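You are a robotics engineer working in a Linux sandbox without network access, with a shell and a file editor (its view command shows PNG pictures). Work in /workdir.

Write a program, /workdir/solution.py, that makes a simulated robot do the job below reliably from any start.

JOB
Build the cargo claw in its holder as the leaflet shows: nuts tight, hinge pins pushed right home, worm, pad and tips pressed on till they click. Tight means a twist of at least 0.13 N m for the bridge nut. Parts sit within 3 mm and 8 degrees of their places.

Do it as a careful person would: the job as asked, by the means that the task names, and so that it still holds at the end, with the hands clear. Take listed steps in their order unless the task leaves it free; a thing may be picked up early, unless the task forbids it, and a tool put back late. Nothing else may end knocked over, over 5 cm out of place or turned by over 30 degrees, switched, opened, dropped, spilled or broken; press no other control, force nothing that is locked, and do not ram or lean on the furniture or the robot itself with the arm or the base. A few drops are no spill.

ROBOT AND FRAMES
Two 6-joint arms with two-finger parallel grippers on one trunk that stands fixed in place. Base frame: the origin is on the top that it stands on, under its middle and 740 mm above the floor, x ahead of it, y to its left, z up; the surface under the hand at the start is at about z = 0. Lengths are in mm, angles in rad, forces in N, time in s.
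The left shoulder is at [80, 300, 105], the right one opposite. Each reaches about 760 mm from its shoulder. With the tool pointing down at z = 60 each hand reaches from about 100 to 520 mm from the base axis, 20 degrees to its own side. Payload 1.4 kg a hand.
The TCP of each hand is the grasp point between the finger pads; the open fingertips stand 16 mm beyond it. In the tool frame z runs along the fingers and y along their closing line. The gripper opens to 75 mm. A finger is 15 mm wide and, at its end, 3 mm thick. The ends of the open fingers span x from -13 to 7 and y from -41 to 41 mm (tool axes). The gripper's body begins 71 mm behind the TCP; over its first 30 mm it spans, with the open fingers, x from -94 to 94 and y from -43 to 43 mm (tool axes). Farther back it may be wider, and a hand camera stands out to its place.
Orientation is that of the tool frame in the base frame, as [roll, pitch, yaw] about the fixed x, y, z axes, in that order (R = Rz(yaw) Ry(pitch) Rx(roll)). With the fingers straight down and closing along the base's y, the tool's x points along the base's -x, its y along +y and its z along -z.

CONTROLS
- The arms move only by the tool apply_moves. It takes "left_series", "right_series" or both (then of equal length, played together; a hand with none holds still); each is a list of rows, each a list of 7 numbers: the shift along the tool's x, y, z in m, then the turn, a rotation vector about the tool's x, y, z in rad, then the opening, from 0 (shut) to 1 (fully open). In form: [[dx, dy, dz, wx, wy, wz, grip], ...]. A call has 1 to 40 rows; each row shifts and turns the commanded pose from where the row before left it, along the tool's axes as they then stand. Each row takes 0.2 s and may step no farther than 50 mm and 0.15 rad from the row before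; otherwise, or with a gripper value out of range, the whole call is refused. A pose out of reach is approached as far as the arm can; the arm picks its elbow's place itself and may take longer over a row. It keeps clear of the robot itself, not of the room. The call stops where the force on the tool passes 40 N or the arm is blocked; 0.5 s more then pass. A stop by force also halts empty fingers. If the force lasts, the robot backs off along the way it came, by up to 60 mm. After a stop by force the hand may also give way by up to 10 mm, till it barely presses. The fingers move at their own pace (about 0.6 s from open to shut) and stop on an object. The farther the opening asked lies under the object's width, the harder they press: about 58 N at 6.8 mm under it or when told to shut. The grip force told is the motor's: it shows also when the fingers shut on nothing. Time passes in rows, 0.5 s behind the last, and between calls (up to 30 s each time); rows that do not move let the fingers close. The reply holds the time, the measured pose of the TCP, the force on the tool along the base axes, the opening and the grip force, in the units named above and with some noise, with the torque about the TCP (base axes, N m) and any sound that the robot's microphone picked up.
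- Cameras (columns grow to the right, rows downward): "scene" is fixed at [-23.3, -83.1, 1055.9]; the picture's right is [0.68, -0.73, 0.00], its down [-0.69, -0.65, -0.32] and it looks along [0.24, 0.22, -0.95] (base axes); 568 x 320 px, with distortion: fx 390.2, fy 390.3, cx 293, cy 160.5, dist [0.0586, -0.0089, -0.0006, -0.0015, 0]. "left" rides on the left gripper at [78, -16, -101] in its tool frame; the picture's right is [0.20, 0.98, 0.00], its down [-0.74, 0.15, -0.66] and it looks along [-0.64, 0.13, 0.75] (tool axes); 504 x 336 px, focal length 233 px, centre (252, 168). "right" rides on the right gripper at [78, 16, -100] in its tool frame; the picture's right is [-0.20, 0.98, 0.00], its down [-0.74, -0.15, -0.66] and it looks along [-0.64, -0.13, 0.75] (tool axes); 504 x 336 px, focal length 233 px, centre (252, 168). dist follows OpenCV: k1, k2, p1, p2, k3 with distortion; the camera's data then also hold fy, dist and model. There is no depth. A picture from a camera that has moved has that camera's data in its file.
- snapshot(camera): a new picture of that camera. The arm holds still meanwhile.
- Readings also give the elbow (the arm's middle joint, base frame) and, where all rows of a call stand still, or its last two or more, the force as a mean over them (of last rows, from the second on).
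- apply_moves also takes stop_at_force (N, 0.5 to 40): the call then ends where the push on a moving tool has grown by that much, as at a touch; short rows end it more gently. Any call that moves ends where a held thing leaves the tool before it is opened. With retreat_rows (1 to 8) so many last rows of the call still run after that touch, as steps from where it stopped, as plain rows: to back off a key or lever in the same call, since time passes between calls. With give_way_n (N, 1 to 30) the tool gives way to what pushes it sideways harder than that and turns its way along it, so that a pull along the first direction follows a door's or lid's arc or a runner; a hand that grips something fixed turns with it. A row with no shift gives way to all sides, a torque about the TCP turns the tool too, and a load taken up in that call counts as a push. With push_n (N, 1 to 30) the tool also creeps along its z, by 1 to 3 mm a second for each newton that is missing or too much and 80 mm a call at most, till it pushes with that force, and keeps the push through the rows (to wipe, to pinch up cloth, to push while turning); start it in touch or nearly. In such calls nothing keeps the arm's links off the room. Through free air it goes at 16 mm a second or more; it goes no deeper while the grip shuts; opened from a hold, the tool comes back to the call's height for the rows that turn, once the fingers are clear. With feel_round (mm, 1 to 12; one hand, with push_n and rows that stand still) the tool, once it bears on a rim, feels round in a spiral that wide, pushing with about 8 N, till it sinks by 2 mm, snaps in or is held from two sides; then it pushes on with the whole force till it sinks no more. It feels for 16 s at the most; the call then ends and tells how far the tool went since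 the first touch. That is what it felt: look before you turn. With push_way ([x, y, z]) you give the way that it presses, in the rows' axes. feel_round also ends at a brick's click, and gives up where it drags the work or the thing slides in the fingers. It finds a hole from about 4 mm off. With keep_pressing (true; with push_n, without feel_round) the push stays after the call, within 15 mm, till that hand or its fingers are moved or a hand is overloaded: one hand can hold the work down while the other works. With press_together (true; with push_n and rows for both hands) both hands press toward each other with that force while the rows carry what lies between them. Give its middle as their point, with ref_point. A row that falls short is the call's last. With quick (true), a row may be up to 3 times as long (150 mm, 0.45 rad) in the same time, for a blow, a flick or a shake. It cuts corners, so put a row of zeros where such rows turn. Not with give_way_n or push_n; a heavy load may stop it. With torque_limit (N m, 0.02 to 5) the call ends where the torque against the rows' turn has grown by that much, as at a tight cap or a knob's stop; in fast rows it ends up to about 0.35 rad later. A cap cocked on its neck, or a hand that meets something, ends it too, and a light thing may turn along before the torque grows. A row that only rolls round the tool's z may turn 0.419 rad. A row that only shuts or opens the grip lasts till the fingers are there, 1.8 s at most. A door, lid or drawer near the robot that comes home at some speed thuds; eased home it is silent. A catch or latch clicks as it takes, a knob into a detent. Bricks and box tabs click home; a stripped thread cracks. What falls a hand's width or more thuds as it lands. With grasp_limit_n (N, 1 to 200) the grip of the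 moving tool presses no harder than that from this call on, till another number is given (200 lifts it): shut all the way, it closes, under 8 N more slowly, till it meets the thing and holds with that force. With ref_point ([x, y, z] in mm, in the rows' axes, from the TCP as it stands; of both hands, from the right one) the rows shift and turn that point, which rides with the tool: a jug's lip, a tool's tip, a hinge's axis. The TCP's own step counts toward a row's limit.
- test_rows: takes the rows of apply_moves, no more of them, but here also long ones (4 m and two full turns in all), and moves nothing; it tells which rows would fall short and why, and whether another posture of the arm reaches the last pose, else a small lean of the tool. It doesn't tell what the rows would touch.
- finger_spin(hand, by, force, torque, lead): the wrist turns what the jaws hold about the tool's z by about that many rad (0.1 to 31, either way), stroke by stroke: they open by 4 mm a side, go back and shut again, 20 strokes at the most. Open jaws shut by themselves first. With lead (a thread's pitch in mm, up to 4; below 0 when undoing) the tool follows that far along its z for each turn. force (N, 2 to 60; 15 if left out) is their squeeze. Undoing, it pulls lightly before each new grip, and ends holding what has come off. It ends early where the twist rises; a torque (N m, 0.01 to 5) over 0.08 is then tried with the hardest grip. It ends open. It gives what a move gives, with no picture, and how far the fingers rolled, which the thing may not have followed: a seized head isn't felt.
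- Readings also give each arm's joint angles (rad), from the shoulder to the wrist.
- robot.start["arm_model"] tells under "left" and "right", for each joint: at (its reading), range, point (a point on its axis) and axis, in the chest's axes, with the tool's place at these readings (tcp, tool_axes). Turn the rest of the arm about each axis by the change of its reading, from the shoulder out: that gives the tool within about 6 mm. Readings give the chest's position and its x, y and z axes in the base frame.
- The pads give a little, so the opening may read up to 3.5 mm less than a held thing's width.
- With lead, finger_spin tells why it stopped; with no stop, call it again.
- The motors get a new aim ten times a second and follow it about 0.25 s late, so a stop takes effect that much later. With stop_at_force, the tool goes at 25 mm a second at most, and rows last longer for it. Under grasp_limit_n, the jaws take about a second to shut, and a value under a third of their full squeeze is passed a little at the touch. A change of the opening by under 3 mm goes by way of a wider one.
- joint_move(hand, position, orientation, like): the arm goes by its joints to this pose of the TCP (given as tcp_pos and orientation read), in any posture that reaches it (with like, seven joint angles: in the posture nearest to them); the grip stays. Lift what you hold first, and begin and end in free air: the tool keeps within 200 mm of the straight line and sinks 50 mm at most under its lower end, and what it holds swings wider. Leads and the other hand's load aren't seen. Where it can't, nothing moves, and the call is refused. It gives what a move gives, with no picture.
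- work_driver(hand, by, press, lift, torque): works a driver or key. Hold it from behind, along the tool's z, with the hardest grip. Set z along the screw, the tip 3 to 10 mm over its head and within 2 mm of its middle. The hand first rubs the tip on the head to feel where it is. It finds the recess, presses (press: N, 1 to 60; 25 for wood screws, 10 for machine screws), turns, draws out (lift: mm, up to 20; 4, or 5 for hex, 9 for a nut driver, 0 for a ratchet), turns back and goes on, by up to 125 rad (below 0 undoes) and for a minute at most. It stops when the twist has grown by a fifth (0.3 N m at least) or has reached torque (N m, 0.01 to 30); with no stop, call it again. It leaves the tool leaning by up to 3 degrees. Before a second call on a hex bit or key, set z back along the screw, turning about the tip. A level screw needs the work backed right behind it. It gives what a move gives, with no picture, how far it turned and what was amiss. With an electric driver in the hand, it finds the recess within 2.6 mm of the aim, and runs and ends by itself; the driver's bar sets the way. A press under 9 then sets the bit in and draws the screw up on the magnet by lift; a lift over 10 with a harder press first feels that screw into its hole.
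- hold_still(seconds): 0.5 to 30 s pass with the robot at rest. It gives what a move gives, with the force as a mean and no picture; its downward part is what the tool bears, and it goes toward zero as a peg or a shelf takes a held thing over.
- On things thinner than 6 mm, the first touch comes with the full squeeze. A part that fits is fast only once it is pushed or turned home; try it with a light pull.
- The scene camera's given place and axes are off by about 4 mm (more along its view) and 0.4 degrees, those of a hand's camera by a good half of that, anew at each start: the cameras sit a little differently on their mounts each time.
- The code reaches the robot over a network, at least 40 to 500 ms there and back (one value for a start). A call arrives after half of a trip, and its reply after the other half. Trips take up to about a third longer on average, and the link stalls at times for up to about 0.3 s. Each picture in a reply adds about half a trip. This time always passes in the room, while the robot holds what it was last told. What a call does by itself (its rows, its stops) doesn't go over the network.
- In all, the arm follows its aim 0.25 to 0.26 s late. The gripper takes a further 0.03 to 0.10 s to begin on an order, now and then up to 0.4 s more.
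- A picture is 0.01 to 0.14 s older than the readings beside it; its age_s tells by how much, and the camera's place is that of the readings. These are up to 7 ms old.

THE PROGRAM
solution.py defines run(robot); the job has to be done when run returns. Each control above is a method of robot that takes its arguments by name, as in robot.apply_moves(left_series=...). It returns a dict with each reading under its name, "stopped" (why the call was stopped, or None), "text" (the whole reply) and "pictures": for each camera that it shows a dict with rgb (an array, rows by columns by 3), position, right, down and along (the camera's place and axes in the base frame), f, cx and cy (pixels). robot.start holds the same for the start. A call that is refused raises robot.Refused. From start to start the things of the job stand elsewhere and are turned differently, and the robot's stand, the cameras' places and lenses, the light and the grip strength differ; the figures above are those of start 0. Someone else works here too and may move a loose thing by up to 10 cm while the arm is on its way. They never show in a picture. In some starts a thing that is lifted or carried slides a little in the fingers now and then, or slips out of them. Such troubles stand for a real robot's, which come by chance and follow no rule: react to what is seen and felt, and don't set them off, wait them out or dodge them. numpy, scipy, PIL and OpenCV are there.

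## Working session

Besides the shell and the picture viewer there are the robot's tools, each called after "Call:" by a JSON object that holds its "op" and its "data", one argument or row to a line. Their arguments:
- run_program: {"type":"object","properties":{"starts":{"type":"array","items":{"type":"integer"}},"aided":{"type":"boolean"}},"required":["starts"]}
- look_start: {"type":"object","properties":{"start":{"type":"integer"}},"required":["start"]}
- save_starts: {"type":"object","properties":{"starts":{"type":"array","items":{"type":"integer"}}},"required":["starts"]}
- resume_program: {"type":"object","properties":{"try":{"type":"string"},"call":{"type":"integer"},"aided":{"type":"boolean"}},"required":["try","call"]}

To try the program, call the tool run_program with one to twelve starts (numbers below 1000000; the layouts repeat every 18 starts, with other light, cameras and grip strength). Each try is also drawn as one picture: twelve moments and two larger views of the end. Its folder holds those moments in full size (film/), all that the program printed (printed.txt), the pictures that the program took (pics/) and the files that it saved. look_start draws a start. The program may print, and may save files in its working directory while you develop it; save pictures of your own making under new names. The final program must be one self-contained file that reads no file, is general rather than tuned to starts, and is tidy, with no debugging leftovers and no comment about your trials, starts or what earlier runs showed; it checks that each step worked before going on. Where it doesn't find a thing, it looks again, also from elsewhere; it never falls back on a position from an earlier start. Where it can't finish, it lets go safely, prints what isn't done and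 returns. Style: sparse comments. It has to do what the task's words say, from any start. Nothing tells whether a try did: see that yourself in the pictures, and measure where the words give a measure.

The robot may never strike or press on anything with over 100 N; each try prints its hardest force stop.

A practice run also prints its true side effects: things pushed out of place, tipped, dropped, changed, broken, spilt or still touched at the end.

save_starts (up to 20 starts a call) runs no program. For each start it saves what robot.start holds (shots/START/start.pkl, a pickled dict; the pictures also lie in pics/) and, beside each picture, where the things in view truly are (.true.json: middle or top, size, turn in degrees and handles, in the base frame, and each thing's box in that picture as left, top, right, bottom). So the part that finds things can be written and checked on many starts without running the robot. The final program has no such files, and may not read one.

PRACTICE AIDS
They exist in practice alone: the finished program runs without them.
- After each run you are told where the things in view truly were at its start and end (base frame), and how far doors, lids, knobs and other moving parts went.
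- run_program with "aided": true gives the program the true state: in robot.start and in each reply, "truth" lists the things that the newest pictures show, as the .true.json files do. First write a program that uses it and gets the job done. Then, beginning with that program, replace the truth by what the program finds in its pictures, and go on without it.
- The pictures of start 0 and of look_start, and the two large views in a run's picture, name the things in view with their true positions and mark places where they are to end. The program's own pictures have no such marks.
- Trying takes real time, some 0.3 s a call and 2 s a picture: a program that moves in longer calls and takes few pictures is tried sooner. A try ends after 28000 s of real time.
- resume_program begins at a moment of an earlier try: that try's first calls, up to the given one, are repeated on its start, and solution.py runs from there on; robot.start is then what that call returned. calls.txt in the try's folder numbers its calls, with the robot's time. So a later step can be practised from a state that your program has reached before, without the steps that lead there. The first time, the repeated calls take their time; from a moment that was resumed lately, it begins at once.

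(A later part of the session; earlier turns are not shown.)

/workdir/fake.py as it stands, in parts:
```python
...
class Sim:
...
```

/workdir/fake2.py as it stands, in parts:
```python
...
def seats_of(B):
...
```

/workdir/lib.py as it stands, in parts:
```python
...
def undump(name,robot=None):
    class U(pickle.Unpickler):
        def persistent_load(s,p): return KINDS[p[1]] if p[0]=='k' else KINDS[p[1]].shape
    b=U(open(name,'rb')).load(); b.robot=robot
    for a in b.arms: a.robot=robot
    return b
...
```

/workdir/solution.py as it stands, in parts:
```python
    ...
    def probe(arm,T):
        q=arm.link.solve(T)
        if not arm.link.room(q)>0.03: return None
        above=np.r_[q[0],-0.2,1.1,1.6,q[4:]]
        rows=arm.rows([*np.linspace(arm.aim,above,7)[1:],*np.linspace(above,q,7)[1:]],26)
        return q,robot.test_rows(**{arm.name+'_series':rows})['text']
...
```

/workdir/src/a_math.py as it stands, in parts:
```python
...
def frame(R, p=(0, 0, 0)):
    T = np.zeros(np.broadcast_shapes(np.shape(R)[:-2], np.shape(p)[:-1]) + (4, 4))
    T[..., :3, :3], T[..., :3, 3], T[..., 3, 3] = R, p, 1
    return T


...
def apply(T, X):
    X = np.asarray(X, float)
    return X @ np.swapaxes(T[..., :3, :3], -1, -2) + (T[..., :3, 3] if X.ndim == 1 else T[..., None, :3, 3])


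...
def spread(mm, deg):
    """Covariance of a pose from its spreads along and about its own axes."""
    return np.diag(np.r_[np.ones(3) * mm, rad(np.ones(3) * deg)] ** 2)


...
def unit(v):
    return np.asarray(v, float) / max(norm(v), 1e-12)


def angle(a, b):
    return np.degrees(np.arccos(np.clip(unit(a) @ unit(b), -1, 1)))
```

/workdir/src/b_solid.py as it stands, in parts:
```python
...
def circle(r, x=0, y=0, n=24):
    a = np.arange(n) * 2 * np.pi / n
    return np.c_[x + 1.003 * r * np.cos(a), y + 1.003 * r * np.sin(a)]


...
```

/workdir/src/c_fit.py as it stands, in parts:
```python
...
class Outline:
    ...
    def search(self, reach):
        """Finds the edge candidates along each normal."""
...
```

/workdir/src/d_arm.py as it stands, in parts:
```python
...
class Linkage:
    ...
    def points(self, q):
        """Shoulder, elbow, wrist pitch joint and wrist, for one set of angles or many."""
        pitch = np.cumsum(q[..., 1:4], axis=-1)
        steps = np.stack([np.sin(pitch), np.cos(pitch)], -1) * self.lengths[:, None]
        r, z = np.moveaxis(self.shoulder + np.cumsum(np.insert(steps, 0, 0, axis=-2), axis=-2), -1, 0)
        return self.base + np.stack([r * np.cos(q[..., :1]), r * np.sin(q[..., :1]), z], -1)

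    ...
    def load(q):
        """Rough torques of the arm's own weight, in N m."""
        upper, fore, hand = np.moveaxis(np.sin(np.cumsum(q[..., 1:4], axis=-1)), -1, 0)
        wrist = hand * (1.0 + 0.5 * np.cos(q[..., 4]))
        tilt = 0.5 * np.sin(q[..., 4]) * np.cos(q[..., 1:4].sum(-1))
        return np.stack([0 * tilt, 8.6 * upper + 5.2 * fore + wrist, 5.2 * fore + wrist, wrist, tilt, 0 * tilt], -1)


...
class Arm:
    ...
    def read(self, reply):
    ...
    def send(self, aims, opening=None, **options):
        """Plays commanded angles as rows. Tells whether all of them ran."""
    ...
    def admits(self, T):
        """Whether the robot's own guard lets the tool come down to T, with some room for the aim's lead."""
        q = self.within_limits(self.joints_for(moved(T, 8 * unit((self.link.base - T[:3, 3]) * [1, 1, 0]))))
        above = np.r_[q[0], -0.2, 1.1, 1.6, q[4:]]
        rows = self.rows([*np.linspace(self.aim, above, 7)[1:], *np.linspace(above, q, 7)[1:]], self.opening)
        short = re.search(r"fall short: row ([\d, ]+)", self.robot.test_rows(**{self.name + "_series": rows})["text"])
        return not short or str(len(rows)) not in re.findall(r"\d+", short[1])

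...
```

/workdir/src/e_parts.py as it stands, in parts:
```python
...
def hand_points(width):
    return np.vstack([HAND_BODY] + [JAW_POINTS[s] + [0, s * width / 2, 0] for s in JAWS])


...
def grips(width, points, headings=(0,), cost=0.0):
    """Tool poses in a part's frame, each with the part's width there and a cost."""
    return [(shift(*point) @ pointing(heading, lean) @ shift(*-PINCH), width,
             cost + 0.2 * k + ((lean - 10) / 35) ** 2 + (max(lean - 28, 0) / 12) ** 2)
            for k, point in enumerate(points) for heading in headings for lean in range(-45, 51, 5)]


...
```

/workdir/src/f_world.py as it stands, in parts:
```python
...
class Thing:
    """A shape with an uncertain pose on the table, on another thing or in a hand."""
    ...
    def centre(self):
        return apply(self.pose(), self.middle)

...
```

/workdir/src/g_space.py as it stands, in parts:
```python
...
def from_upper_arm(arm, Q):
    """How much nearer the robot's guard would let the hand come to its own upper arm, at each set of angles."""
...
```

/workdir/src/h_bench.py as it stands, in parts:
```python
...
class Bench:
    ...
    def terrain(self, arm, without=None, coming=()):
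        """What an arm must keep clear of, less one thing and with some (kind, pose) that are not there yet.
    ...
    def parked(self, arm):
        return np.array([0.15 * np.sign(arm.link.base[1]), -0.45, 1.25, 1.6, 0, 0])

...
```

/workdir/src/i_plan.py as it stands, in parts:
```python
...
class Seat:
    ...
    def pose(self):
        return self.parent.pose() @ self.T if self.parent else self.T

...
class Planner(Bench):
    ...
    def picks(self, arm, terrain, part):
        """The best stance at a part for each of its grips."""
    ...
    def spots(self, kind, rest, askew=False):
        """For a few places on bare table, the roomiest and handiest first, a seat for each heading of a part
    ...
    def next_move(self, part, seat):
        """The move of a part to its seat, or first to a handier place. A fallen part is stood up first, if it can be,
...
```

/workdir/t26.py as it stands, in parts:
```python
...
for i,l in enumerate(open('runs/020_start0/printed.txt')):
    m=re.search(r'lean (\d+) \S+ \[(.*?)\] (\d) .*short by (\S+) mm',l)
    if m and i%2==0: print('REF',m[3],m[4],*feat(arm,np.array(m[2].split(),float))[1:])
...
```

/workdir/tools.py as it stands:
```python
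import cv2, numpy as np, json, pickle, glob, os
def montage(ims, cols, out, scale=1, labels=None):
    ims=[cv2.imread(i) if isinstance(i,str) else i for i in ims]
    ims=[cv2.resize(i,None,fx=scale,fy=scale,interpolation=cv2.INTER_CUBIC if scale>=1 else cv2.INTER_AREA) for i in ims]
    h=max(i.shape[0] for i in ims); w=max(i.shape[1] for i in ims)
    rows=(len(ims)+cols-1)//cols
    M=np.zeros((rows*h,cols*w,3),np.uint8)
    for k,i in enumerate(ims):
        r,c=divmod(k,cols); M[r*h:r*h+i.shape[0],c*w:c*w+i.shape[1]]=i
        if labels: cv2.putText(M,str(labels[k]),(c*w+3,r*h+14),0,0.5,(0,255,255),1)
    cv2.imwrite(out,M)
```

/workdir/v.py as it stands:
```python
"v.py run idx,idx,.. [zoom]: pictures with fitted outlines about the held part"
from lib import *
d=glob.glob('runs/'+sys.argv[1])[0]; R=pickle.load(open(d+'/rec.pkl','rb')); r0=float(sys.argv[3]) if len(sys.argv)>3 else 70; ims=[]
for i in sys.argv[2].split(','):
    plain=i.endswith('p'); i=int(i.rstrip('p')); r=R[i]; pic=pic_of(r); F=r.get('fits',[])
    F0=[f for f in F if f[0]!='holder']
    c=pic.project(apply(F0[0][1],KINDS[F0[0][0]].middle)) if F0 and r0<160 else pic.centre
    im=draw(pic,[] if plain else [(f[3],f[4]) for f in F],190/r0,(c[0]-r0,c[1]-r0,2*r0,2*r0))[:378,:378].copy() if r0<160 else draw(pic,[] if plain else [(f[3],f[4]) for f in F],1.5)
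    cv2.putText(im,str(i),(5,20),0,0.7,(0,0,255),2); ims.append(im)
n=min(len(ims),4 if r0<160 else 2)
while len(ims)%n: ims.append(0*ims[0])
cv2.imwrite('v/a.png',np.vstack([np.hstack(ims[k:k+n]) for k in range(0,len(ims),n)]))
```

```bash
cd /workdir; cp drive.py solution.py; cat > t32.py <<'E'
from lib import *
O=pickle.load(open('runs/022_start26/probe.pkl','rb'))
print(O[0][-1][:600]); 
import collections
g=collections.defaultdict(list)
for name,park,i,x,s,h,l,q,t in O:
    m=re.search(r"fall short: row ([\d, ]+)",t); bad=bool(m and '12' in re.findall(r'\d+',m[1]))
    mm=re.search(r'short by (\S+) mm',t); why='B' if "body" in t else 'A' if 'other arm' in t else '?'
    g[name,park,i,x].append('%d/%d:%s'%(s,l,(why+(mm[1] if mm else '')) if bad else 'ok' if not m else 'ok*'))
for k,v in g.items(): print(k,' '.join(v))
print({re.sub(r'[\d.]+','#',o[-1])[:260] for o in O})
E
python t32.py
```

```text
left hand would fall short: row 12 (row 12: the arm would meet the robot's body; short by 26.0 mm and 0.087 rad; no clear posture reaches the last pose from here; it does with the tool turned by [-0.035, 0.244, 0.105] rad about the base axes)
('left', 0.15, 0, -14) -30/-35:B26.0 -30/-20:B63.0 0/-35:B5.0 0/-20:B36.0 30/-35:ok 30/-20:ok 60/-35:ok 60/-20:B17.0
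('left', 0.15, 0, -3) -30/-35:B11.0 -30/-20:B51.0 0/-35:ok 0/-20:B25.0 30/-35:ok 30/-20:ok 60/-35:ok 60/-20:ok
('left', 0.15, 0, 14) -30/-35:ok -30/-20:B32.0 0/-35:ok 0/-20:B5.0 30/-35:ok 30/-20:ok 60/-35:ok 60/-20:ok
('left', 0.15, 1, -14) -30/-35:ok -30/-20:ok 0/-35:ok 0/-20:ok 30/-35:ok 30/-20:B24.0 60/-35:B48.0 60/-20:B59.0
('left', 0.15, 1, -3) -30/-35:ok -30/-20:ok 0/-35:ok 0/-20:ok 30/-35:ok 30/-20:B7.0 60/-35:B30.0 60/-20:B44.0
('left', 0.15, 1, 14) -30/-35:ok -30/-20:ok 0/-35:ok 0/-20:ok 30/-35:ok 30/-20:ok 60/-35:ok 60/-20:B19.0
('left', 0.15, 2, -14) -30/-35:ok -30/-20:B38.0 0/-35:ok 0/-20:B35.0 30/-35:ok 30/-20:ok 60/-35:ok 60/-20:ok
('left', 0.15, 2, -3) -30/-35:ok -30/-20:B25.0 0/-35:ok 0/-20:B21.0 30/-35:ok 30/-20:ok 60/-35:ok 60/-20:ok
('left', 0.15, 2, 14) -30/-35:ok -30/-20:ok 0/-35:ok 0/-20:ok 30/-35:ok 30/-20:ok 60/-35:ok 60/-20:ok
('left', 0.15, 3, -14) -30/-35:ok -30/-20:ok 0/-35:ok 0/-20:ok 30/-35:ok 30/-20:ok 60/-35:B15.0 60/-20:B19.0
('left', 0.15, 3, -3) -30/-35:ok -30/-20:ok 0/-35:ok 0/-20:ok 30/-35:ok 30/-20:ok 60/-35:ok 60/-20:ok
('left', 0.15, 3, 14) -30/-35:ok -30/-20:ok 0/-35:ok 0/-20:ok 30/-35:ok 30/-20:ok 60/-35:ok 60/-20:ok
('right', 0.15, 0, -14) -60/40:A52.0 -45/40:A44.0 30/40:A9.0
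('right', 0.15, 0, -3) -60/40:A38.0 -45/40:A30.0 30/40:A81.0
('right', 0.15, 0, 14) -60/40:A12.0 30/40:A64.0
('right', 0.15, 1, -14) -60/40:B59.0 -60/30:B58.0 -45/40:B57.0 -45/30:B56.0 -30/40:B55.0 -30/-30:B54.0 30/40:A59.0
('right', 0.15, 1, -3) -60/40:B17.0 -60/30:B34.0 -45/40:B7.0 -45/30:B38.0 -30/40:A14.0 -30/-30:ok 30/40:A49.0
('right', 0.15, 1, 14) -60/40:ok -60/30:A18.0 -45/40:ok -45/30:A18.0 -30/-30:ok 30/40:A25.0
('right', 0.15, 3, -14) -60/40:ok -60/30:ok -45/40:ok -45/30:A6.0 -30/40:ok -30/30:A10.0 0/40:A12.0 30/40:B25.0
('right', 0.15, 3, -3) -60/40:ok -60/30:ok -45/40:ok -45/30:ok -30/40:ok -30/30:ok 0/40:A6.0 30/40:B17.0
('right', 0.15, 3, 14) -60/40:ok -60/30:ok -45/40:ok -45/30:ok -30/40:ok -30/30:ok 0/40:A58.0 30/40:ok
('right', 1.2, 0, -14) -60/40:A77.0 -45/40:A41.0 30/40:A53.0
('right', 1.2, 0, -3) -60/40:A20.0 -45/40:A4.0 30/40:A52.0
('right', 1.2, 0, 14) -60/40:ok 30/40:A49.0
('right', 1.2, 1, -14) -60/40:B59.0 -60/30:B58.0 -45/40:B57.0 -45/30:B56.0 -30/40:B55.0 -30/-30:A15.0 30/40:A32.0
('right', 1.2, 1, -3) -60/40:B14.0 -60/30:B34.0 -45/40:B7.0 -45/30:B33.0 -30/40:ok -30/-30:A14.0 30/40:A33.0
('right', 1.2, 1, 14) -60/40:ok -60/30:ok -45/40:ok -45/30:ok -30/-30:A9.0 30/40:A34.0
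('right', 1.2, 3, -14) -60/40:ok -60/30:ok -45/40:ok -45/30:ok -30/40:ok -30/30:ok 0/40:A37.0 30/40:A11.0
('right', 1.2, 3, -3) -60/40:ok -60/30:ok -45/40:ok -45/30:ok -30/40:ok -30/30:ok 0/40:A39.0 30/40:A14.0
('right', 1.2, 3, 14) -60/40:ok -60/30:ok -45/40:ok -45/30:ok -30/40:ok -30/30:ok 0/40:A39.0 30/40:A12.0
('right', 1.7, 0, -14) -60/40:A45.0 -45/40:A49.0 30/40:A55.0
('right', 1.7, 0, -3) -60/40:A39.0 -45/40:A44.0 30/40:A53.0
('right', 1.7, 0, 14) -60/40:A25.0 30/40:A51.0
('right', 1.7, 1, -14) -60/40:A52.0 -60/30:A19.0 -45/40:A11.0 -45/30:A25.0 -30/40:A15.0 -30/-30:A75.0 30/40:A10.0
('right', 1.7, 1, -3) -60/40:B14.0 -60/30:A15.0 -45/40:A8.0 -45/30:A26.0 -30/40:A16.0 -30/-30:A75.0 30/40:A11.0
('right', 1.7, 1, 14) -60/40:ok -60/30:A4.0 -45/40:ok* -45/30:A24.0 -30/-30:A76.0 30/40:A14.0
('right', 1.7, 3, -14) -60/40:ok -60/30:A32.0 -45/40:ok -45/30:A43.0 -30/40:ok -30/30:A59.0 0/40:A19.0 30/40:A65.0
('right', 1.7, 3, -3) -60/40:ok -60/30:ok -45/40:ok -45/30:ok -30/40:ok -30/30:ok 0/40:A20.0 30/40:A62.0
('right', 1.7, 3, 14) -60/40:ok -60/30:ok -45/40:ok -45/30:ok -30/40:ok -30/30:ok 0/40:A22.0 30/40:A61.0
{"right hand would fall short: row # (row #: the arm would meet the robot's body; short by # mm and # rad; no clear posture reaches the last pose from here)", 'right hand would fall short: row #, #, # (row #: the arm would meet the other arm; short by # mm and # rad; another posture of the arm reaches the last pose)', 'right hand would fall short: row #, #, #, # (row #: the arm would meet the other arm; short by # mm and # rad; no clear posture reaches the last pose from here)', 'right hand would fall short: row #, #, # (row #: the arm would meet the other arm; short by # mm and # rad; no clear posture reaches the last pose from here; it does with the tool turned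 by [-#, #, #] rad about the base axes)', "left hand would fall short: row # (row #: the arm would meet the robot's body; short by # mm and # rad; no clear posture reaches the last pose from here; it does with the tool turned by [#, #, -#] rad about the base axes)", 'right hand would fall short: row # (row #: the arm would meet the other arm; short by # mm and # rad; no clear posture reaches the last pose from here)', 'right hand would fall short: row #, #, #, # (row #: the arm would meet the other arm; short by # mm and # rad; no clear posture reaches the last pose from here; it does with the tool turned by [-#, #, #] rad about the base axes)', 'every row is in reach', "left hand would fall short: row # (row #: the arm would meet the robot's body; short by # mm and # rad; no clear posture reaches the last pose from here; it does with the tool turned by [-#, #, #] rad about the base axes)", 'right hand would fall short: row #, # (row #: the arm would meet the other arm; short by # mm and # rad; no clear posture reaches the last pose from here)', 'right hand would fall short: row #, #, #, # (row #: the arm would meet the other arm; short by # mm and # rad; no clear posture reaches the last pose from here; it does with the tool turned by [#, #, #] rad about the base axes)', 'right hand would fall short: row #, #, # (row #: the arm would meet the other arm; short by # mm and # rad; no clear posture reaches the last pose from here)', "right hand would fall short: row # (row #: the arm would meet the robot's body; short by # mm and # rad; no clear posture reaches the last pose from here; it does with the tool turned by [#, #, #] rad about the base axes)", "left hand would fall short: row # (row #: the arm would meet the robot's body; short by # mm and # rad; no clear posture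 reaches the last pose from here; it does with the tool turned by [-#, #, -#] rad about the base axes)", 'right hand would fall short: row #, #, #, # (row #: the arm would meet the other arm; short by # mm and # rad; another posture of the arm reaches the last pose)', "left hand would fall short: row # (row #: the arm would meet the robot's body; short by # mm and # rad; no clear posture reaches the last pose from here; it does with the tool turned by [#, #, #] rad about the base axes)", 'right hand would fall short: row # (row #: the arm would meet the other arm; short by # mm and # rad; no clear posture reaches the last pose from here; it does with the tool turned by [#, #, #] rad about the base axes)', "right hand would fall short: row # (row #: the arm would meet the robot's body; short by # mm and # rad; another posture of the arm reaches the last pose)", 'right hand would fall short: row #, #, # (row #: the arm would meet the other arm; short by # mm and # rad; no clear posture reaches the last pose from here; it does with the tool turned by [#, #, #] rad about the base axes)', 'right hand would fall short: row #, # (row #: the arm would meet the other arm; short by # mm and # rad; no clear posture reaches the last pose from here; it does with the tool turned by [-#, #, #] rad about the base axes)', "right hand would fall short: row # (row #: the arm would meet the robot's body; short by # mm and # rad; no clear posture reaches the last pose from here; it does with the tool turned by [-#, #, #] rad about the base axes)", 'right hand would fall short: row # (row #: the arm would meet the other arm; short by # mm and # rad; no clear posture reaches the last pose from here; it does with the tool turned by [#, -#, -#] rad about the base axes)', 'right hand would fall short: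 row # (row #: the arm would meet the other arm; short by # mm and # rad; no clear posture reaches the last pose from here; it does with the tool turned by [-#, #, #] rad about the base axes)', 'right hand would fall short: row # (row #: the arm would meet the other arm; short by # mm and # rad; another posture of the arm reaches the last pose)'}
```

```bash
cd /workdir; cat > t33.py <<'E'
from lib import *
O=pickle.load(open('runs/022_start26/probe.pkl','rb')); B=undump('runs/021_start26/bench653.pkl'); arm=B.arms[0]
D=[]
for name,park,i,x,s,h,l,q,t in O:
    if name=='left':
        m=re.search(r'short by (\S+) mm',t); D.append((q,float(m[1]) if m else 0,(i,x,s,l)))
Q=np.array([d[0] for d in D]); bad=np.array([d[1] for d in D])
g=from_upper_arm(arm,Q)
print('g ok ',np.sort(g[bad==0]).round()); print('g bad',sorted(zip(g[bad>0].round(),bad[bad>0])))
# single sphere on the hand against the upper arm's segment
P=arm.link.points(Q); T=arm.link.pose(Q); best=[]
for c in itertools.product(range(-20,111,10),range(-30,31,8),range(-150,-39,10)):
    X=apply(T,np.array([c],float))[:,0]
    for nm,A,Bq in (('upper',P[:,0],P[:,1]),('foot',arm.link.base+0*P[:,0],arm.link.base+0*P[:,0]+[0,0,105]),('sh',P[:,0],P[:,0]+[0,0,1])):
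        t=np.clip(((X-A)*(Bq-A)).sum(1)/((Bq-A)**2).sum(1),0,1); d=norm(X-A-t[:,None]*(Bq-A),axis=1)
        o=np.argsort(d); e=np.cumsum(bad[o]==0)+(bad>0).sum()-np.cumsum(bad[o]>0); k=e.argmin(); best.append((e[k],c,nm,d[o][k].round()))
for b in sorted(best)[:12]: print(b)
print(P[0,0],Q[:3],Q.min(0),Q.max(0))
E
python t33.py
```

```text
g ok  [-23. -19. -16. -14. -10.  -7.  -6.  -6.  -5.  -4.  -2.  -2.   1.   1.   1.   1.   2.   2.   2.   3.   4.   4.   5.   5.   5.   5.   6.   6.   7.   7.   8.   9.  10.
  10.  11.  11.  11.  11.  12.  12.  12.  13.  13.  14.  14.  15.  15.  16.  18.  18.  18.  20.  21.  22.  22.  23.  23.  23.  24.  25.  27.  28.  31.  31.  31.  31.
  32.  32.  32.  33.  35.  35.  46.]
g bad [(np.float64(-28.0), np.float64(59.0)), (np.float64(-24.0), np.float64(36.0)), (np.float64(-24.0), np.float64(63.0)), (np.float64(-22.0), np.float64(44.0)), (np.float64(-15.0), np.float64(25.0)), (np.float64(-15.0), np.float64(51.0)), (np.float64(-14.0), np.float64(48.0)), (np.float64(-12.0), np.float64(17.0)), (np.float64(-11.0), np.float64(19.0)), (np.float64(-11.0), np.float64(24.0)), (np.float64(-9.0), np.float64(32.0)), (np.float64(-9.0), np.float64(38.0)), (np.float64(-8.0), np.float64(19.0)), (np.float64(-8.0), np.float64(30.0)), (np.float64(-8.0), np.float64(35.0)), (np.float64(-3.0), np.float64(5.0)), (np.float64(-3.0), np.float64(7.0)), (np.float64(-3.0), np.float64(26.0)), (np.float64(-2.0), np.float64(25.0)), (np.float64(-1.0), np.float64(5.0)), (np.float64(-1.0), np.float64(15.0)), (np.float64(1.0), np.float64(21.0)), (np.float64(2.0), np.float64(11.0))]
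(np.int64(9), (20, -30, -150), 'upper', np.float64(118.0))
(np.int64(10), (-20, -30, -90), 'foot', np.float64(136.0))
(np.int64(10), (-20, -30, -90), 'sh', np.float64(116.0))
(np.int64(10), (-20, -30, -90), 'upper', np.float64(116.0))
(np.int64(10), (-20, -30, -80), 'foot', np.float64(131.0))
(np.int64(10), (-20, -30, -50), 'sh', np.float64(121.0))
(np.int64(10), (-20, -30, -50), 'upper', np.float64(121.0))
(np.int64(10), (-10, -30, -130), 'upper', np.float64(122.0))
(np.int64(10), (-10, -30, -120), 'foot', np.float64(138.0))
(np.int64(10), (-10, -30, -120), 'sh', np.float64(118.0))
(np.int64(10), (-10, -30, -120), 'upper', np.float64(118.0))
(np.int64(10), (-10, -30, -110), 'foot', np.float64(133.0))
[ 78.28 291.56 105.1 ] [[-0.43  0.19  2.14  1.42 -0.05  0.08]
 [-0.41 -0.12  2.26  1.34 -0.04  0.11]
 [-0.09  0.19  2.14  1.42  0.05 -0.07]] [-0.71 -0.55  1.91  1.23 -0.16 -1.13] [1.18 0.36 2.52 1.48 0.47 0.31]
```

```bash
cd /workdir; cat >> t33.py <<'E'
print()
old=[(np.array(m[2].split(),float),float(m[4])) for l in open('runs/020_start0/printed.txt') if (m:=re.search(r'lean (\d+) \S+ \[(.*?)\] (\d) .*short by (\S+) mm',l))]
print(len(old)); QO=np.array([q for q,_ in old])
def gap(Q,pts):
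    sh,el=np.moveaxis(arm.link.points(Q)[:,:2,None],1,0); X,way=apply(arm.link.pose(Q),pts)-sh,(el-sh)/arm.link.lengths[0]
    return norm(X-np.maximum((X*way).sum(-1,keepdims=True),0)*way,axis=2).min(1)
body=gap(Q,HAND_BODY[HAND_BODY[:,0]<=20])-55
res=[]
for c in itertools.product(range(50,111,6),range(-36,1,6),range(-140,-79,6)):
    d=gap(Q,np.array([c],float))
    for r in range(30,90,2):
        g=np.minimum(d-r,body); res.append((((g>0)&(bad>0)).sum()*2+((g<=0)&(bad==0)).sum(),c,r))
for r in sorted(res)[:6]: print(r)
_,c,r=sorted(res)[0]; g=np.minimum(gap(Q,np.array([c],float))-r,body)
print('ok',np.sort(g[bad==0]).round()[:25]); print('bad',np.sort(g[bad>0]).round()); print('body ok',np.sort(body[bad==0]).round()[:10])
print('old',np.minimum(gap(QO,np.array([c],float))-r,gap(QO,HAND_BODY[HAND_BODY[:,0]<=20])-55).round())
print(from_upper_arm(arm,QO).round())
E
python t33.py | tail -14; grep -c . runs/020_start0/printed.txt; head -3 runs/020_start0/printed.txt | cut -c1-250
```

```text
37
(np.int64(7), (80, -18, -86), 52)
(np.int64(7), (86, -18, -98), 52)
(np.int64(7), (86, -18, -92), 50)
(np.int64(7), (86, -18, -86), 48)
(np.int64(7), (86, -18, -80), 48)
(np.int64(7), (92, -18, -140), 58)
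ok [-10.  -9.  -6.  -3.  -2.  -1.  -1.   0.   0.   2.   2.   2.   2.   3.   4.   5.   5.   5.   5.   7.   8.   9.   9.   9.  10.]
bad [-39. -31. -31. -30. -24. -23. -23. -20. -17. -16. -15. -15. -15. -14. -13. -11. -10.  -8.  -8.  -6.  -6.  -2.  -0.]
body ok [-10.  -9.  -6.  -3.  -2.  -1.   0.   2.   2.   3.]
old [  5.  -1. -10. -16.   1.  -6. -12. -19.  -1.  -7. -15. -22.  28.  21.  19.  13.   7.   2.  -2.  -6.  -8.  -9.  -9.  -9.  -8. -10. -13. -10. -11. -12. -10. -12. -12.
 -11. -12. -11. -10.]
[ 15.   9.   2.  -5.  11.   6.  -1.  -7.  10.   4.  -3. -10.  22.  25.  27.  22.  18.  14.  11.   8.   5.   1.  -3.  -7.  -8.  -9. -13. -10. -11. -12. -10.  -9.  -9.
  -8. -11. -11. -10.]
37
11.8 [-14.    0.    3.8] lean 40 0.7 [ 0.6   0.3   2.06  1.39 -0.06  0.05] 3 short: row 12 (row 12: the arm would meet the robot's body; short by 21.0 mm and 0.07 rad; no clear posture reaches the last pose from here; it does w
11.8 [-14.    0.    3.8] lean 35 0.5 [ 0.6   0.2   2.1   1.36 -0.06  0.05] 3 short: row 12 (row 12: the arm would meet the robot's body; short by 34.0 mm and 0.105 rad; no clear posture reaches the last pose from here; it does 
11.8 [-14.    0.    3.8] lean 30 0.6 [ 0.61  0.1   2.15  1.33 -0.06  0.06] 3 short: row 12 (row 12: the arm would meet the robot's body; short by 46.0 mm and 0.122 rad; no clear posture reaches the last pose from here; it does 
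```

```bash
cd /workdir; cat >> t33.py <<'E'
print()
HP=hand_points(26)
def feats(Q):
    X=apply(arm.link.pose(Q),HP); b=arm.link.base
    plate=norm(np.maximum(abs(X-b-[0,0,10])-[36,100,10],0),axis=2).min(1)
    foot=norm(X-b-np.clip(X[...,2:],0,60)*UP,axis=2).min(1)
    sh=norm(X-arm.link.points(Q)[:,:1],axis=2); k=sh.argmin(1)
    g=np.minimum(gap(Q,np.array([[82,-18,-92.]]))-52,gap(Q,HAND_BODY[HAND_BODY[:,0]<=20])-55)
    return np.c_[g,plate,foot,sh.min(1),HP[k],apply(arm.link.pose(Q),PINCH)[:,:2]]
for l,f,(q,s) in list(zip(open('runs/020_start0/printed.txt'),feats(QO),old))[:22]: print(l[:42],s,f.round())
F=feats(Q)[bad==0]
print('ok, smallest plate',F[np.argsort(F[:,1])[:3]].round()); print('foot',F[np.argsort(F[:,2])[:3]].round()); print('sh',F[np.argsort(F[:,3])[:3]].round())
R=B.arms[1]
for name,park,i,x,s,h,l,q,t in O:
    if name=='right' and park==1.2 and i in (1,3) and s<0 and 'other arm' not in t:
        X=apply(R.link.pose(q),HP); b=arm.link.base
        print(i,x,s,l,'B' if 'body' in t else 'ok','%.0f %.0f'%(norm(np.maximum(abs(X-b-[0,0,10])-[36,100,10],0),axis=1).min(),norm(X-b-np.clip(X[...,2:],0,60)*UP,axis=1).min()),end=' | ')
E
python t33.py | tail -33
```

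```text
11.8 [-14.    0.    3.8] lean 40 0.7 [ 0.6 21.0 [  5.  22.  88.  62. 102. -16. -93. 132. 365.]
11.8 [-14.    0.    3.8] lean 35 0.5 [ 0.6 34.0 [ -1.  23.  89.  53. 102. -16. -93. 134. 366.]
11.8 [-14.    0.    3.8] lean 30 0.6 [ 0.6 46.0 [-10.  21.  88.  43. 102. -16. -93. 132. 366.]
11.8 [-14.    0.    3.8] lean 25 1.0 [ 0.6 57.0 [-16.  24.  83.  34. 102. -16. -93. 134. 366.]
11.8 [-18.    0.    3.8] lean 40 0.7 [ 0.6 27.0 [  1.  16.  81.  59. 102. -16. -93. 127. 363.]
11.8 [-18.    0.    3.8] lean 35 0.5 [ 0.6 40.0 [ -6.  18.  83.  50. 102. -16. -93. 129. 363.]
11.8 [-18.    0.    3.8] lean 30 0.6 [ 0.6 52.0 [-12.  19.  85.  41. 102. -16. -93. 129. 365.]
11.8 [-18.    0.    3.8] lean 25 1.7 [ 0.6 62.0 [-19.  21.  82.  32. 102. -16. -93. 131. 366.]
11.8 [-21.    0.    3.8] lean 40 0.7 [ 0.6 32.0 [ -1.  15.  81.  57. 102. -16. -93. 126. 362.]
11.8 [-21.    0.    3.8] lean 35 0.5 [ 0.6 44.0 [ -7.  17.  82.  48. 102. -16. -93. 127. 363.]
11.8 [-21.    0.    3.8] lean 30 1.0 [ 0.6 55.0 [-14.  17.  82.  40. 102. -16. -93. 127. 363.]
11.8 [-21.    0.    3.8] lean 25 3.8 [ 0.6 66.0 [-21.  19.  81.  31. 102. -16. -93. 129. 364.]
47.4 [-0.4  0.   3. ] lean 40 0.5 [ 1.57   38.0 [ 28.   0.  90.  61.  70.  33. -93. 131. 380.]
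47.4 [-0.4  0.   3. ] lean 35 0.6 [ 1.55   35.0 [ 21.   0.  87.  58.  70.  33. -93. 132. 379.]
47.4 [-0.4  0.   3. ] lean 30 0.6 [ 1.51 - 33.0 [ 19.   1.  88.  59.  70.  33. -93. 132. 384.]
47.4 [-0.4  0.   3. ] lean 25 0.6 [ 1.48 - 30.0 [ 13.   2.  85.  60.  70.  33. -93. 134. 384.]
47.4 [-0.4  0.   3. ] lean 20 0.6 [ 1.43 - 26.0 [  7.   3.  82.  61.  70.  33. -93. 134. 384.]
47.4 [-0.4  0.   3. ] lean 15 0.6 [ 1.37 - 22.0 [  2.   5.  80.  57.   6.  43. -84. 135. 385.]
47.4 [-0.4  0.   3. ] lean 10 1.0 [ 1.3  - 19.0 [ -2.   9.  77.  53.   6.  43. -84. 137. 386.]
47.4 [-0.4  0.   3. ] lean 5 1.0 [ 1.22 -0 17.0 [ -6.  12.  74.  49.   6.  43. -84. 138. 384.]
47.4 [-0.4  0.   3. ] lean 0 1.0 [ 1.11 -0 24.0 [ -8.  18.  73.  47.   6.  43. -84. 141. 384.]
47.4 [-0.4  0.   3. ] lean 5 1.0 [ 0.99 -0 29.0 [ -9.  23.  73.  46.   6.  43. -84. 144. 385.]
ok, smallest plate [[ -6.   0.  58.  49.   6.  43. -70. 111. 235.]
 [ 11.   1.  69.  56. 102.  33. -93. 111. 235.]
 [  2.   2.  70.  32.  84.  33. -93. 111. 235.]]
foot [[ -1.  18.  57.  42.  70.  33. -93. 132. 281.]
 [ -6.   0.  58.  49.   6.  43. -70. 111. 235.]
 [ 15.  21.  58.  47.  84.  33. -93. 132. 281.]]
sh [[  4.  22.  59.  29.  70.  33. -93. 132. 281.]
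 [  2.   2.  70.  32.  84.  33. -93. 111. 235.]
 [ 14.  33.  70.  34.  70.  33. -93. 143. 281.]]
1 -14 -60 40 B 0 73 | 1 -14 -60 30 B 0 64 | 1 -14 -45 40 B 0 71 | 1 -14 -45 30 B 0 61 | 1 -14 -30 40 B 1 65 | 1 -3 -60 40 B 7 78 | 1 -3 -60 30 B 7 69 | 1 -3 -45 40 B 9 79 | 1 -3 -45 30 B 8 70 | 1 -3 -30 40 ok 12 74 | 1 14 -60 40 ok 24 87 | 1 14 -60 30 ok 22 77 | 1 14 -45 40 ok 26 92 | 1 14 -45 30 ok 23 82 | 3 -14 -60 40 ok 11 105 | 3 -14 -60 30 ok 10 95 | 3 -14 -45 40 ok 12 100 | 3 -14 -45 30 ok 11 89 | 3 -14 -30 40 ok 16 94 | 3 -14 -30 30 ok 14 83 | 3 -3 -60 40 ok 22 110 | 3 -3 -60 30 ok 20 100 | 3 -3 -45 40 ok 23 107 | 3 -3 -45 30 ok 21 97 | 3 -3 -30 40 ok 26 101 | 3 -3 -30 30 ok 23 90 | 3 14 -60 40 ok 38 118 | 3 14 -60 30 ok 36 107 | 3 14 -45 40 ok 40 119 | 3 14 -45 30 ok 37 108 | 3 14 -30 40 ok 43 114 | 3 14 -30 30 ok 39 102 | 
```

```bash
cd /workdir; cat > t34.py <<'E'
exec(open('t33.py').read().split("g=from_upper_arm")[0]); exec("def gap"+open('t33.py').read().split("def gap")[1].split("body=")[0])
old=[(np.array(m[2].split(),float),float(m[4])) for l in open('runs/020_start0/printed.txt') if (m:=re.search(r'lean (\d+) \S+ \[(.*?)\] (\d) .*short by (\S+) mm',l))]
old=old[:12]+old[18:]
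Q=np.vstack([Q,[q for q,_ in old]]); bad=np.r_[bad,[s for _,s in old]]
bd=gap(Q,HAND_BODY[HAND_BODY[:,0]<=20]); res=[]
for c in itertools.product(range(70,121,5),range(-26,-9,4),range(-120,-69,5)):
    d=gap(Q,np.array([c],float))
    for r in range(30,70,1):
      for rb in (45,48,52,55):
        g=np.minimum(d-r,bd-rb); res.append((((g>0)&(bad>0)).sum()*2+((g<=0)&(bad==0)).sum(),c,r,rb))
for r in sorted(res)[:8]: print(r)
_,c,r,rb=sorted(res)[0]; g=np.minimum(gap(Q,np.array([c],float))-r,bd-rb)
print('ok',np.sort(g[bad==0]).round()[:25]); print('bad',np.sort(g[bad>0]).round()[-20:])
E
python t34.py
```

```text
(np.int64(6), (100, -18, -120), 49, 52)
(np.int64(6), (100, -18, -110), 46, 52)
(np.int64(7), (90, -22, -110), 56, 52)
(np.int64(7), (90, -22, -100), 53, 52)
(np.int64(7), (90, -22, -95), 51, 52)
(np.int64(7), (95, -22, -120), 54, 52)
(np.int64(7), (95, -22, -115), 53, 52)
(np.int64(7), (95, -22, -110), 51, 52)
ok [-7. -6. -4. -3.  0.  0.  0.  1.  1.  2.  2.  2.  3.  3.  4.  5.  5.  5.  6.  6.  7.  8.  8. 10. 10.]
bad [-8. -7. -7. -7. -7. -6. -6. -6. -6. -6. -5. -5. -5. -5. -4. -3. -3. -2. -0.  1.]
```

```bash
cd /workdir; ./lg 021_start21 "MOVE 973" 75 "nudge|travel|fallen|glimpse" | cut -c1-200
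```

```text
MOVE 973 finger left 6.5 372 298 60 -> 226 -216 1 lean 35 11 0 42 0 0 76.0 
 #92 finger:0.7/0.8 
 #93 finger:0.7/1.5 
 closing 0.3 0.2 0.3 0.1 -0.4 0.0 true 374 298 61 yaw -15.0 z 10.0 111.0 
 closed 11.0 58.8 0.4 0.5 1 
 #94 finger:0.6/1.6 33.2 -0.2 27.8 
 carry 3.5 -1.2 0.7 0.8 0.9 -0.1 -0.1 10 5.0 0 0 76.2 
 #95 finger:0.5/2.2 24.4 -0.4 38.1 
 slid True 16.1 0.0 -4.4 0.5 -14.2 0.8 0.4 0.5 0.5 
SETBACK 1002 the hand did not get through
 carry 0.9 -1.3 0.5 1.1 1.1 0.1 0.1 10 20.0 0 0 73.2 
 #96 finger:0.7/2.8 19.9 -0.4 42.4 
 advance 0 0 33.6 -35 0 0 1.1 -3.8 9.5 -10.4 0.8 -1 
 down 5.3 -0.7 6.7 -0.1 -1.5 7.7 
 #97 finger:0.7/1.7 holder:0.8/0.6 
 released 1025 finger True 3.7 -0.0 0 0 0 -0.2 true 128 -139 51 yaw -91.0 z 0.0 101.0 
 costs 40.0 5.9 4.1 2.6 40.0 40.0 40.0 2.6 40.0 40.0 40.0 2.6 35.9 40.0 40.0 2.6 
 relay 11.1 9.6 10.8 
 relay 
MOVE 1025 finger left 9.6 342 186 60 -> 225 -236 1 lean 40 11 0 42 0 0 76.3 
 #98 finger:0.5/0.9 
 #99 finger:0.6/1.8 
 closing -1.3 -0.2 -0.0 0.6 -0.3 0.0 true 344 185 61 yaw -15.0 z 10.0 111.0 
 closed 11.0 59.2 -0.9 -0.3 0.8 
 #100 finger:0.6/1.6 34.8 -0.2 23.6 
 carry 4.4 -1.2 0.7 0.8 0.8 0.2 0.2 10 2.5 -0.3 26.2 72.6 
 #101 finger:0.7/1.1 34.8 -0.1 23.7 
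 advance 0 0 39.4 -44.7 0 0 -0.1 0.2 18.4 -57.5 -3.3 -1.3 
 down 10.6 5.4 9.2 0 0.4 6.1 
SETBACK 1061 something lies in the way
 carry 0.9 0.5 -0.3 2.2 0.5 0.0 0.0 10 20.0 0 0 77.6 
 NOTE left heard: thud 
 NOTE left stopped in row 1 left hand : the held thing left the tool; the commanded pose is now the measured one 
SETBACK 1076 the arm was stopped on its way
SETBACK 1076 the finger slipped out
 spot #102 419.7 486.5 -0.3 True False
 slots 0.7 0.2 0.5 
FOUND 1102 finger 0.7 False 425.5 492.6 7.9 0.4 0.9 0 -0.9 0.4 -0.0 true 426 492 6 yaw 156.0 z 0.0 12.0 
 costs 40.0 5.9 4.1 2.6 40.0 40.0 40.0 2.6 35.8 40.0 40.0 2.6 40.0 40.0 40.0 40.0 
 relay 
 relay 
 relay 
 relay 
 relay 
 relay 
 relay 
 relay 
 relay 
 relay 
 relay 
 relay inf inf inf inf inf inf inf inf inf inf inf inf 
 relay inf inf inf inf inf inf inf inf inf inf inf inf 
 relay 
 relay 
 relay 
 relay 
 relay 
 relay 
 relay inf inf inf inf inf inf inf inf inf inf inf inf 
 relay inf inf inf inf inf inf inf inf inf inf inf inf 
 relay 
 relay 
 relay 
SETBACK 1102 the finger cannot be reached
 spot #106 415.7 483.3 -3.1 True False
 crept 0.1 0.7 0.9 -3.5 0.4 -0.1 
 slots 0.7 0.2 0.4 
FOUND 1144 finger 0.8 False 424.1 492.6 6.7 0.4 0.9 0.0 -0.9 0.4 0 true 426 492 6 yaw 156.0 z 0.0 12.0 
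 costs 40.0 5.9 4.1 2.6 40.0 40.0 40.0 2.6 35.8 40.0 40.0 2.6 40.0 40.0 40.0 40.0 
 relay 
 relay 
 relay 
 relay 
 relay 
 relay 
```

```bash
cd /workdir; python v.py 021_start21 95,101,102p,105p 200; cat > t35.py <<'E'
import sys; ARG=sys.argv[1:]; sys.argv=sys.argv[:1]
from fake import *
import fake
exec(open('fake2.py').read().split("def recover")[0].split("SEAT={}")[1])
lib.log=lambda *a:print(*a) if 'relay' in str(a[0]) else None
B=fake.B=undump(f'runs/021_start21/end.pkl',Sim(3)); B.shunned=[]; B.ghosts=[]
for a in B.arms: a.held=None; a.read=lambda r:None; a.send([B.parked(a)],12)
kind=FINGER; p=np.array([424.4,492.5,6.7]); z=unit(np.array([0.41,0.91,0])); x=[-0.91,0.41,0]; y=unit(np.cross(z,x)); R=np.array([np.cross(y,z),y,z]).T
part=Thing(B.belief,kind,frame(R,p-R@kind.middle),spread(1,1)); B.things.append(part)
S=seats_of(B)['finger']
for t in B.things: print(t.kind.name,t.centre().round(),end='; ')
for arm in B.hands:
    P=B.picks(arm,B.terrain(arm,part),part); print(arm.name,[(g,kind.widths[g],round(angle(kind.grips[g][:3,2],-UP)),round(angle((part.pose()@kind.grips[g])[:3,2],-UP)),round(s.cost,1)) for g,s in P.items()])
t=B.terrain(B.arms[0],part); im=np.clip(t.maps[1].reshape(t.SIZE)[200:1000,400:1800]/2,0,255).astype(np.uint8)
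im=cv2.cvtColor(im,cv2.COLOR_GRAY2BGR)
for v in apply(part.pose(),kind.shape.V): cv2.circle(im,(int(v[1]+600),int(v[0]+100)),2,(0,0,255),-1)
for sp in B.spots(kind,kind.upright,True): v=sp[0].T[:3,3]; cv2.circle(im,(int(v[1]+600),int(v[0]+100)),8,(0,255,0),-1); print(v.round(),end=' ')
cv2.imwrite('v/b.png',im[::-1,::-1])
if ARG: m=B.next_move(part,S[0]); print('%.1f'%m.cost,m.seat and m.seat.pose()[:3,3])
E
OMP_NUM_THREADS=1 python t35.py
```

```text
holder [275. -18.  49.]; nut [247. -18.  95.]; worm [275. -18.  68.]; servo [275.  -8.  37.]; pin [114. 147.   6.]; rack [351. 213.  12.]; pin [210. 116.   6.]; pin [205. 212.   6.]; finger [ 125. -140.   51.]; finger [357. 242.  60.]; finger [327. 129.  60.]; tip [ 404. -120.   11.]; tip [ 343. -229.   11.]; pad [275. -18.  97.]; bridge [275. -18.  86.]; tip [ 367. -349.   11.]; nut [301. -18.  95.]; bush [275. -18.  79.]; pin [205. 348.   6.]; tip [ 514. -294.   11.]; finger [424. 492.   7.]; right []
left [(np.int64(384), np.float64(12.2), 94, 5, np.float64(1.3)), (np.int64(385), np.float64(12.2), 103, 15, np.float64(1.1)), (np.int64(386), np.float64(12.2), 111, 25, np.float64(1.1)), (np.int64(387), np.float64(12.2), 120, 35, np.float64(1.1)), (np.int64(408), np.float64(12.2), 94, 5, np.float64(1.3)), (np.int64(409), np.float64(12.2), 103, 15, np.float64(1.1)), (np.int64(410), np.float64(12.2), 111, 25, np.float64(1.1)), (np.int64(411), np.float64(12.2), 120, 35, np.float64(1.1)), (np.int64(412), np.float64(12.2), 128, 45, np.float64(1.2)), (np.int64(427), np.float64(14.0), 86, 5, np.float64(1.4)), (np.int64(428), np.float64(14.0), 78, 15, np.float64(1.8)), (np.int64(432), np.float64(14.0), 78, 15, np.float64(1.7)), (np.int64(433), np.float64(14.0), 86, 5, np.float64(1.3)), (np.int64(434), np.float64(14.0), 94, 5, np.float64(1.2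)), (np.int64(435), np.float64(14.0), 102, 15, np.float64(1.2)), (np.int64(436), np.float64(14.0), 111, 25, np.float64(1.3)), (np.int64(437), np.float64(14.0), 118, 35, np.float64(1.5)), (np.int64(438), np.float64(14.0), 126, 45, np.float64(1.9)), (np.int64(452), np.float64(14.0), 102, 15, np.float64(1.3)), (np.int64(453), np.float64(14.0), 94, 5, np.float64(1.3)), (np.int64(454), np.float64(14.0), 86, 5, np.float64(1.5)), (np.int64(455), np.float64(14.0), 78, 15, np.float64(1.9)), (np.int64(458), np.float64(14.0), 86, 5, np.float64(1.3)), (np.int64(459), np.float64(14.0), 94, 5, np.float64(1.2)), (np.int64(460), np.float64(14.0), 102, 15, np.float64(1.3)), (np.int64(461), np.float64(14.0), 111, 25, np.float64(1.3)), (np.int64(462), np.float64(14.0), 118, 35, np.float64(1.5)), (np.int64(463), np.float64(14.0), 126, 45, np.float64(1.7))]
[ 246. -335.    1.] [ 166. -435.    1.] [ 266. -435.    1.] [126. 465.   1.] [226. 465.   1.] [ 366. -475.    1.] [ 126. -535.    1.] [ 226. -535.    1.] 
```

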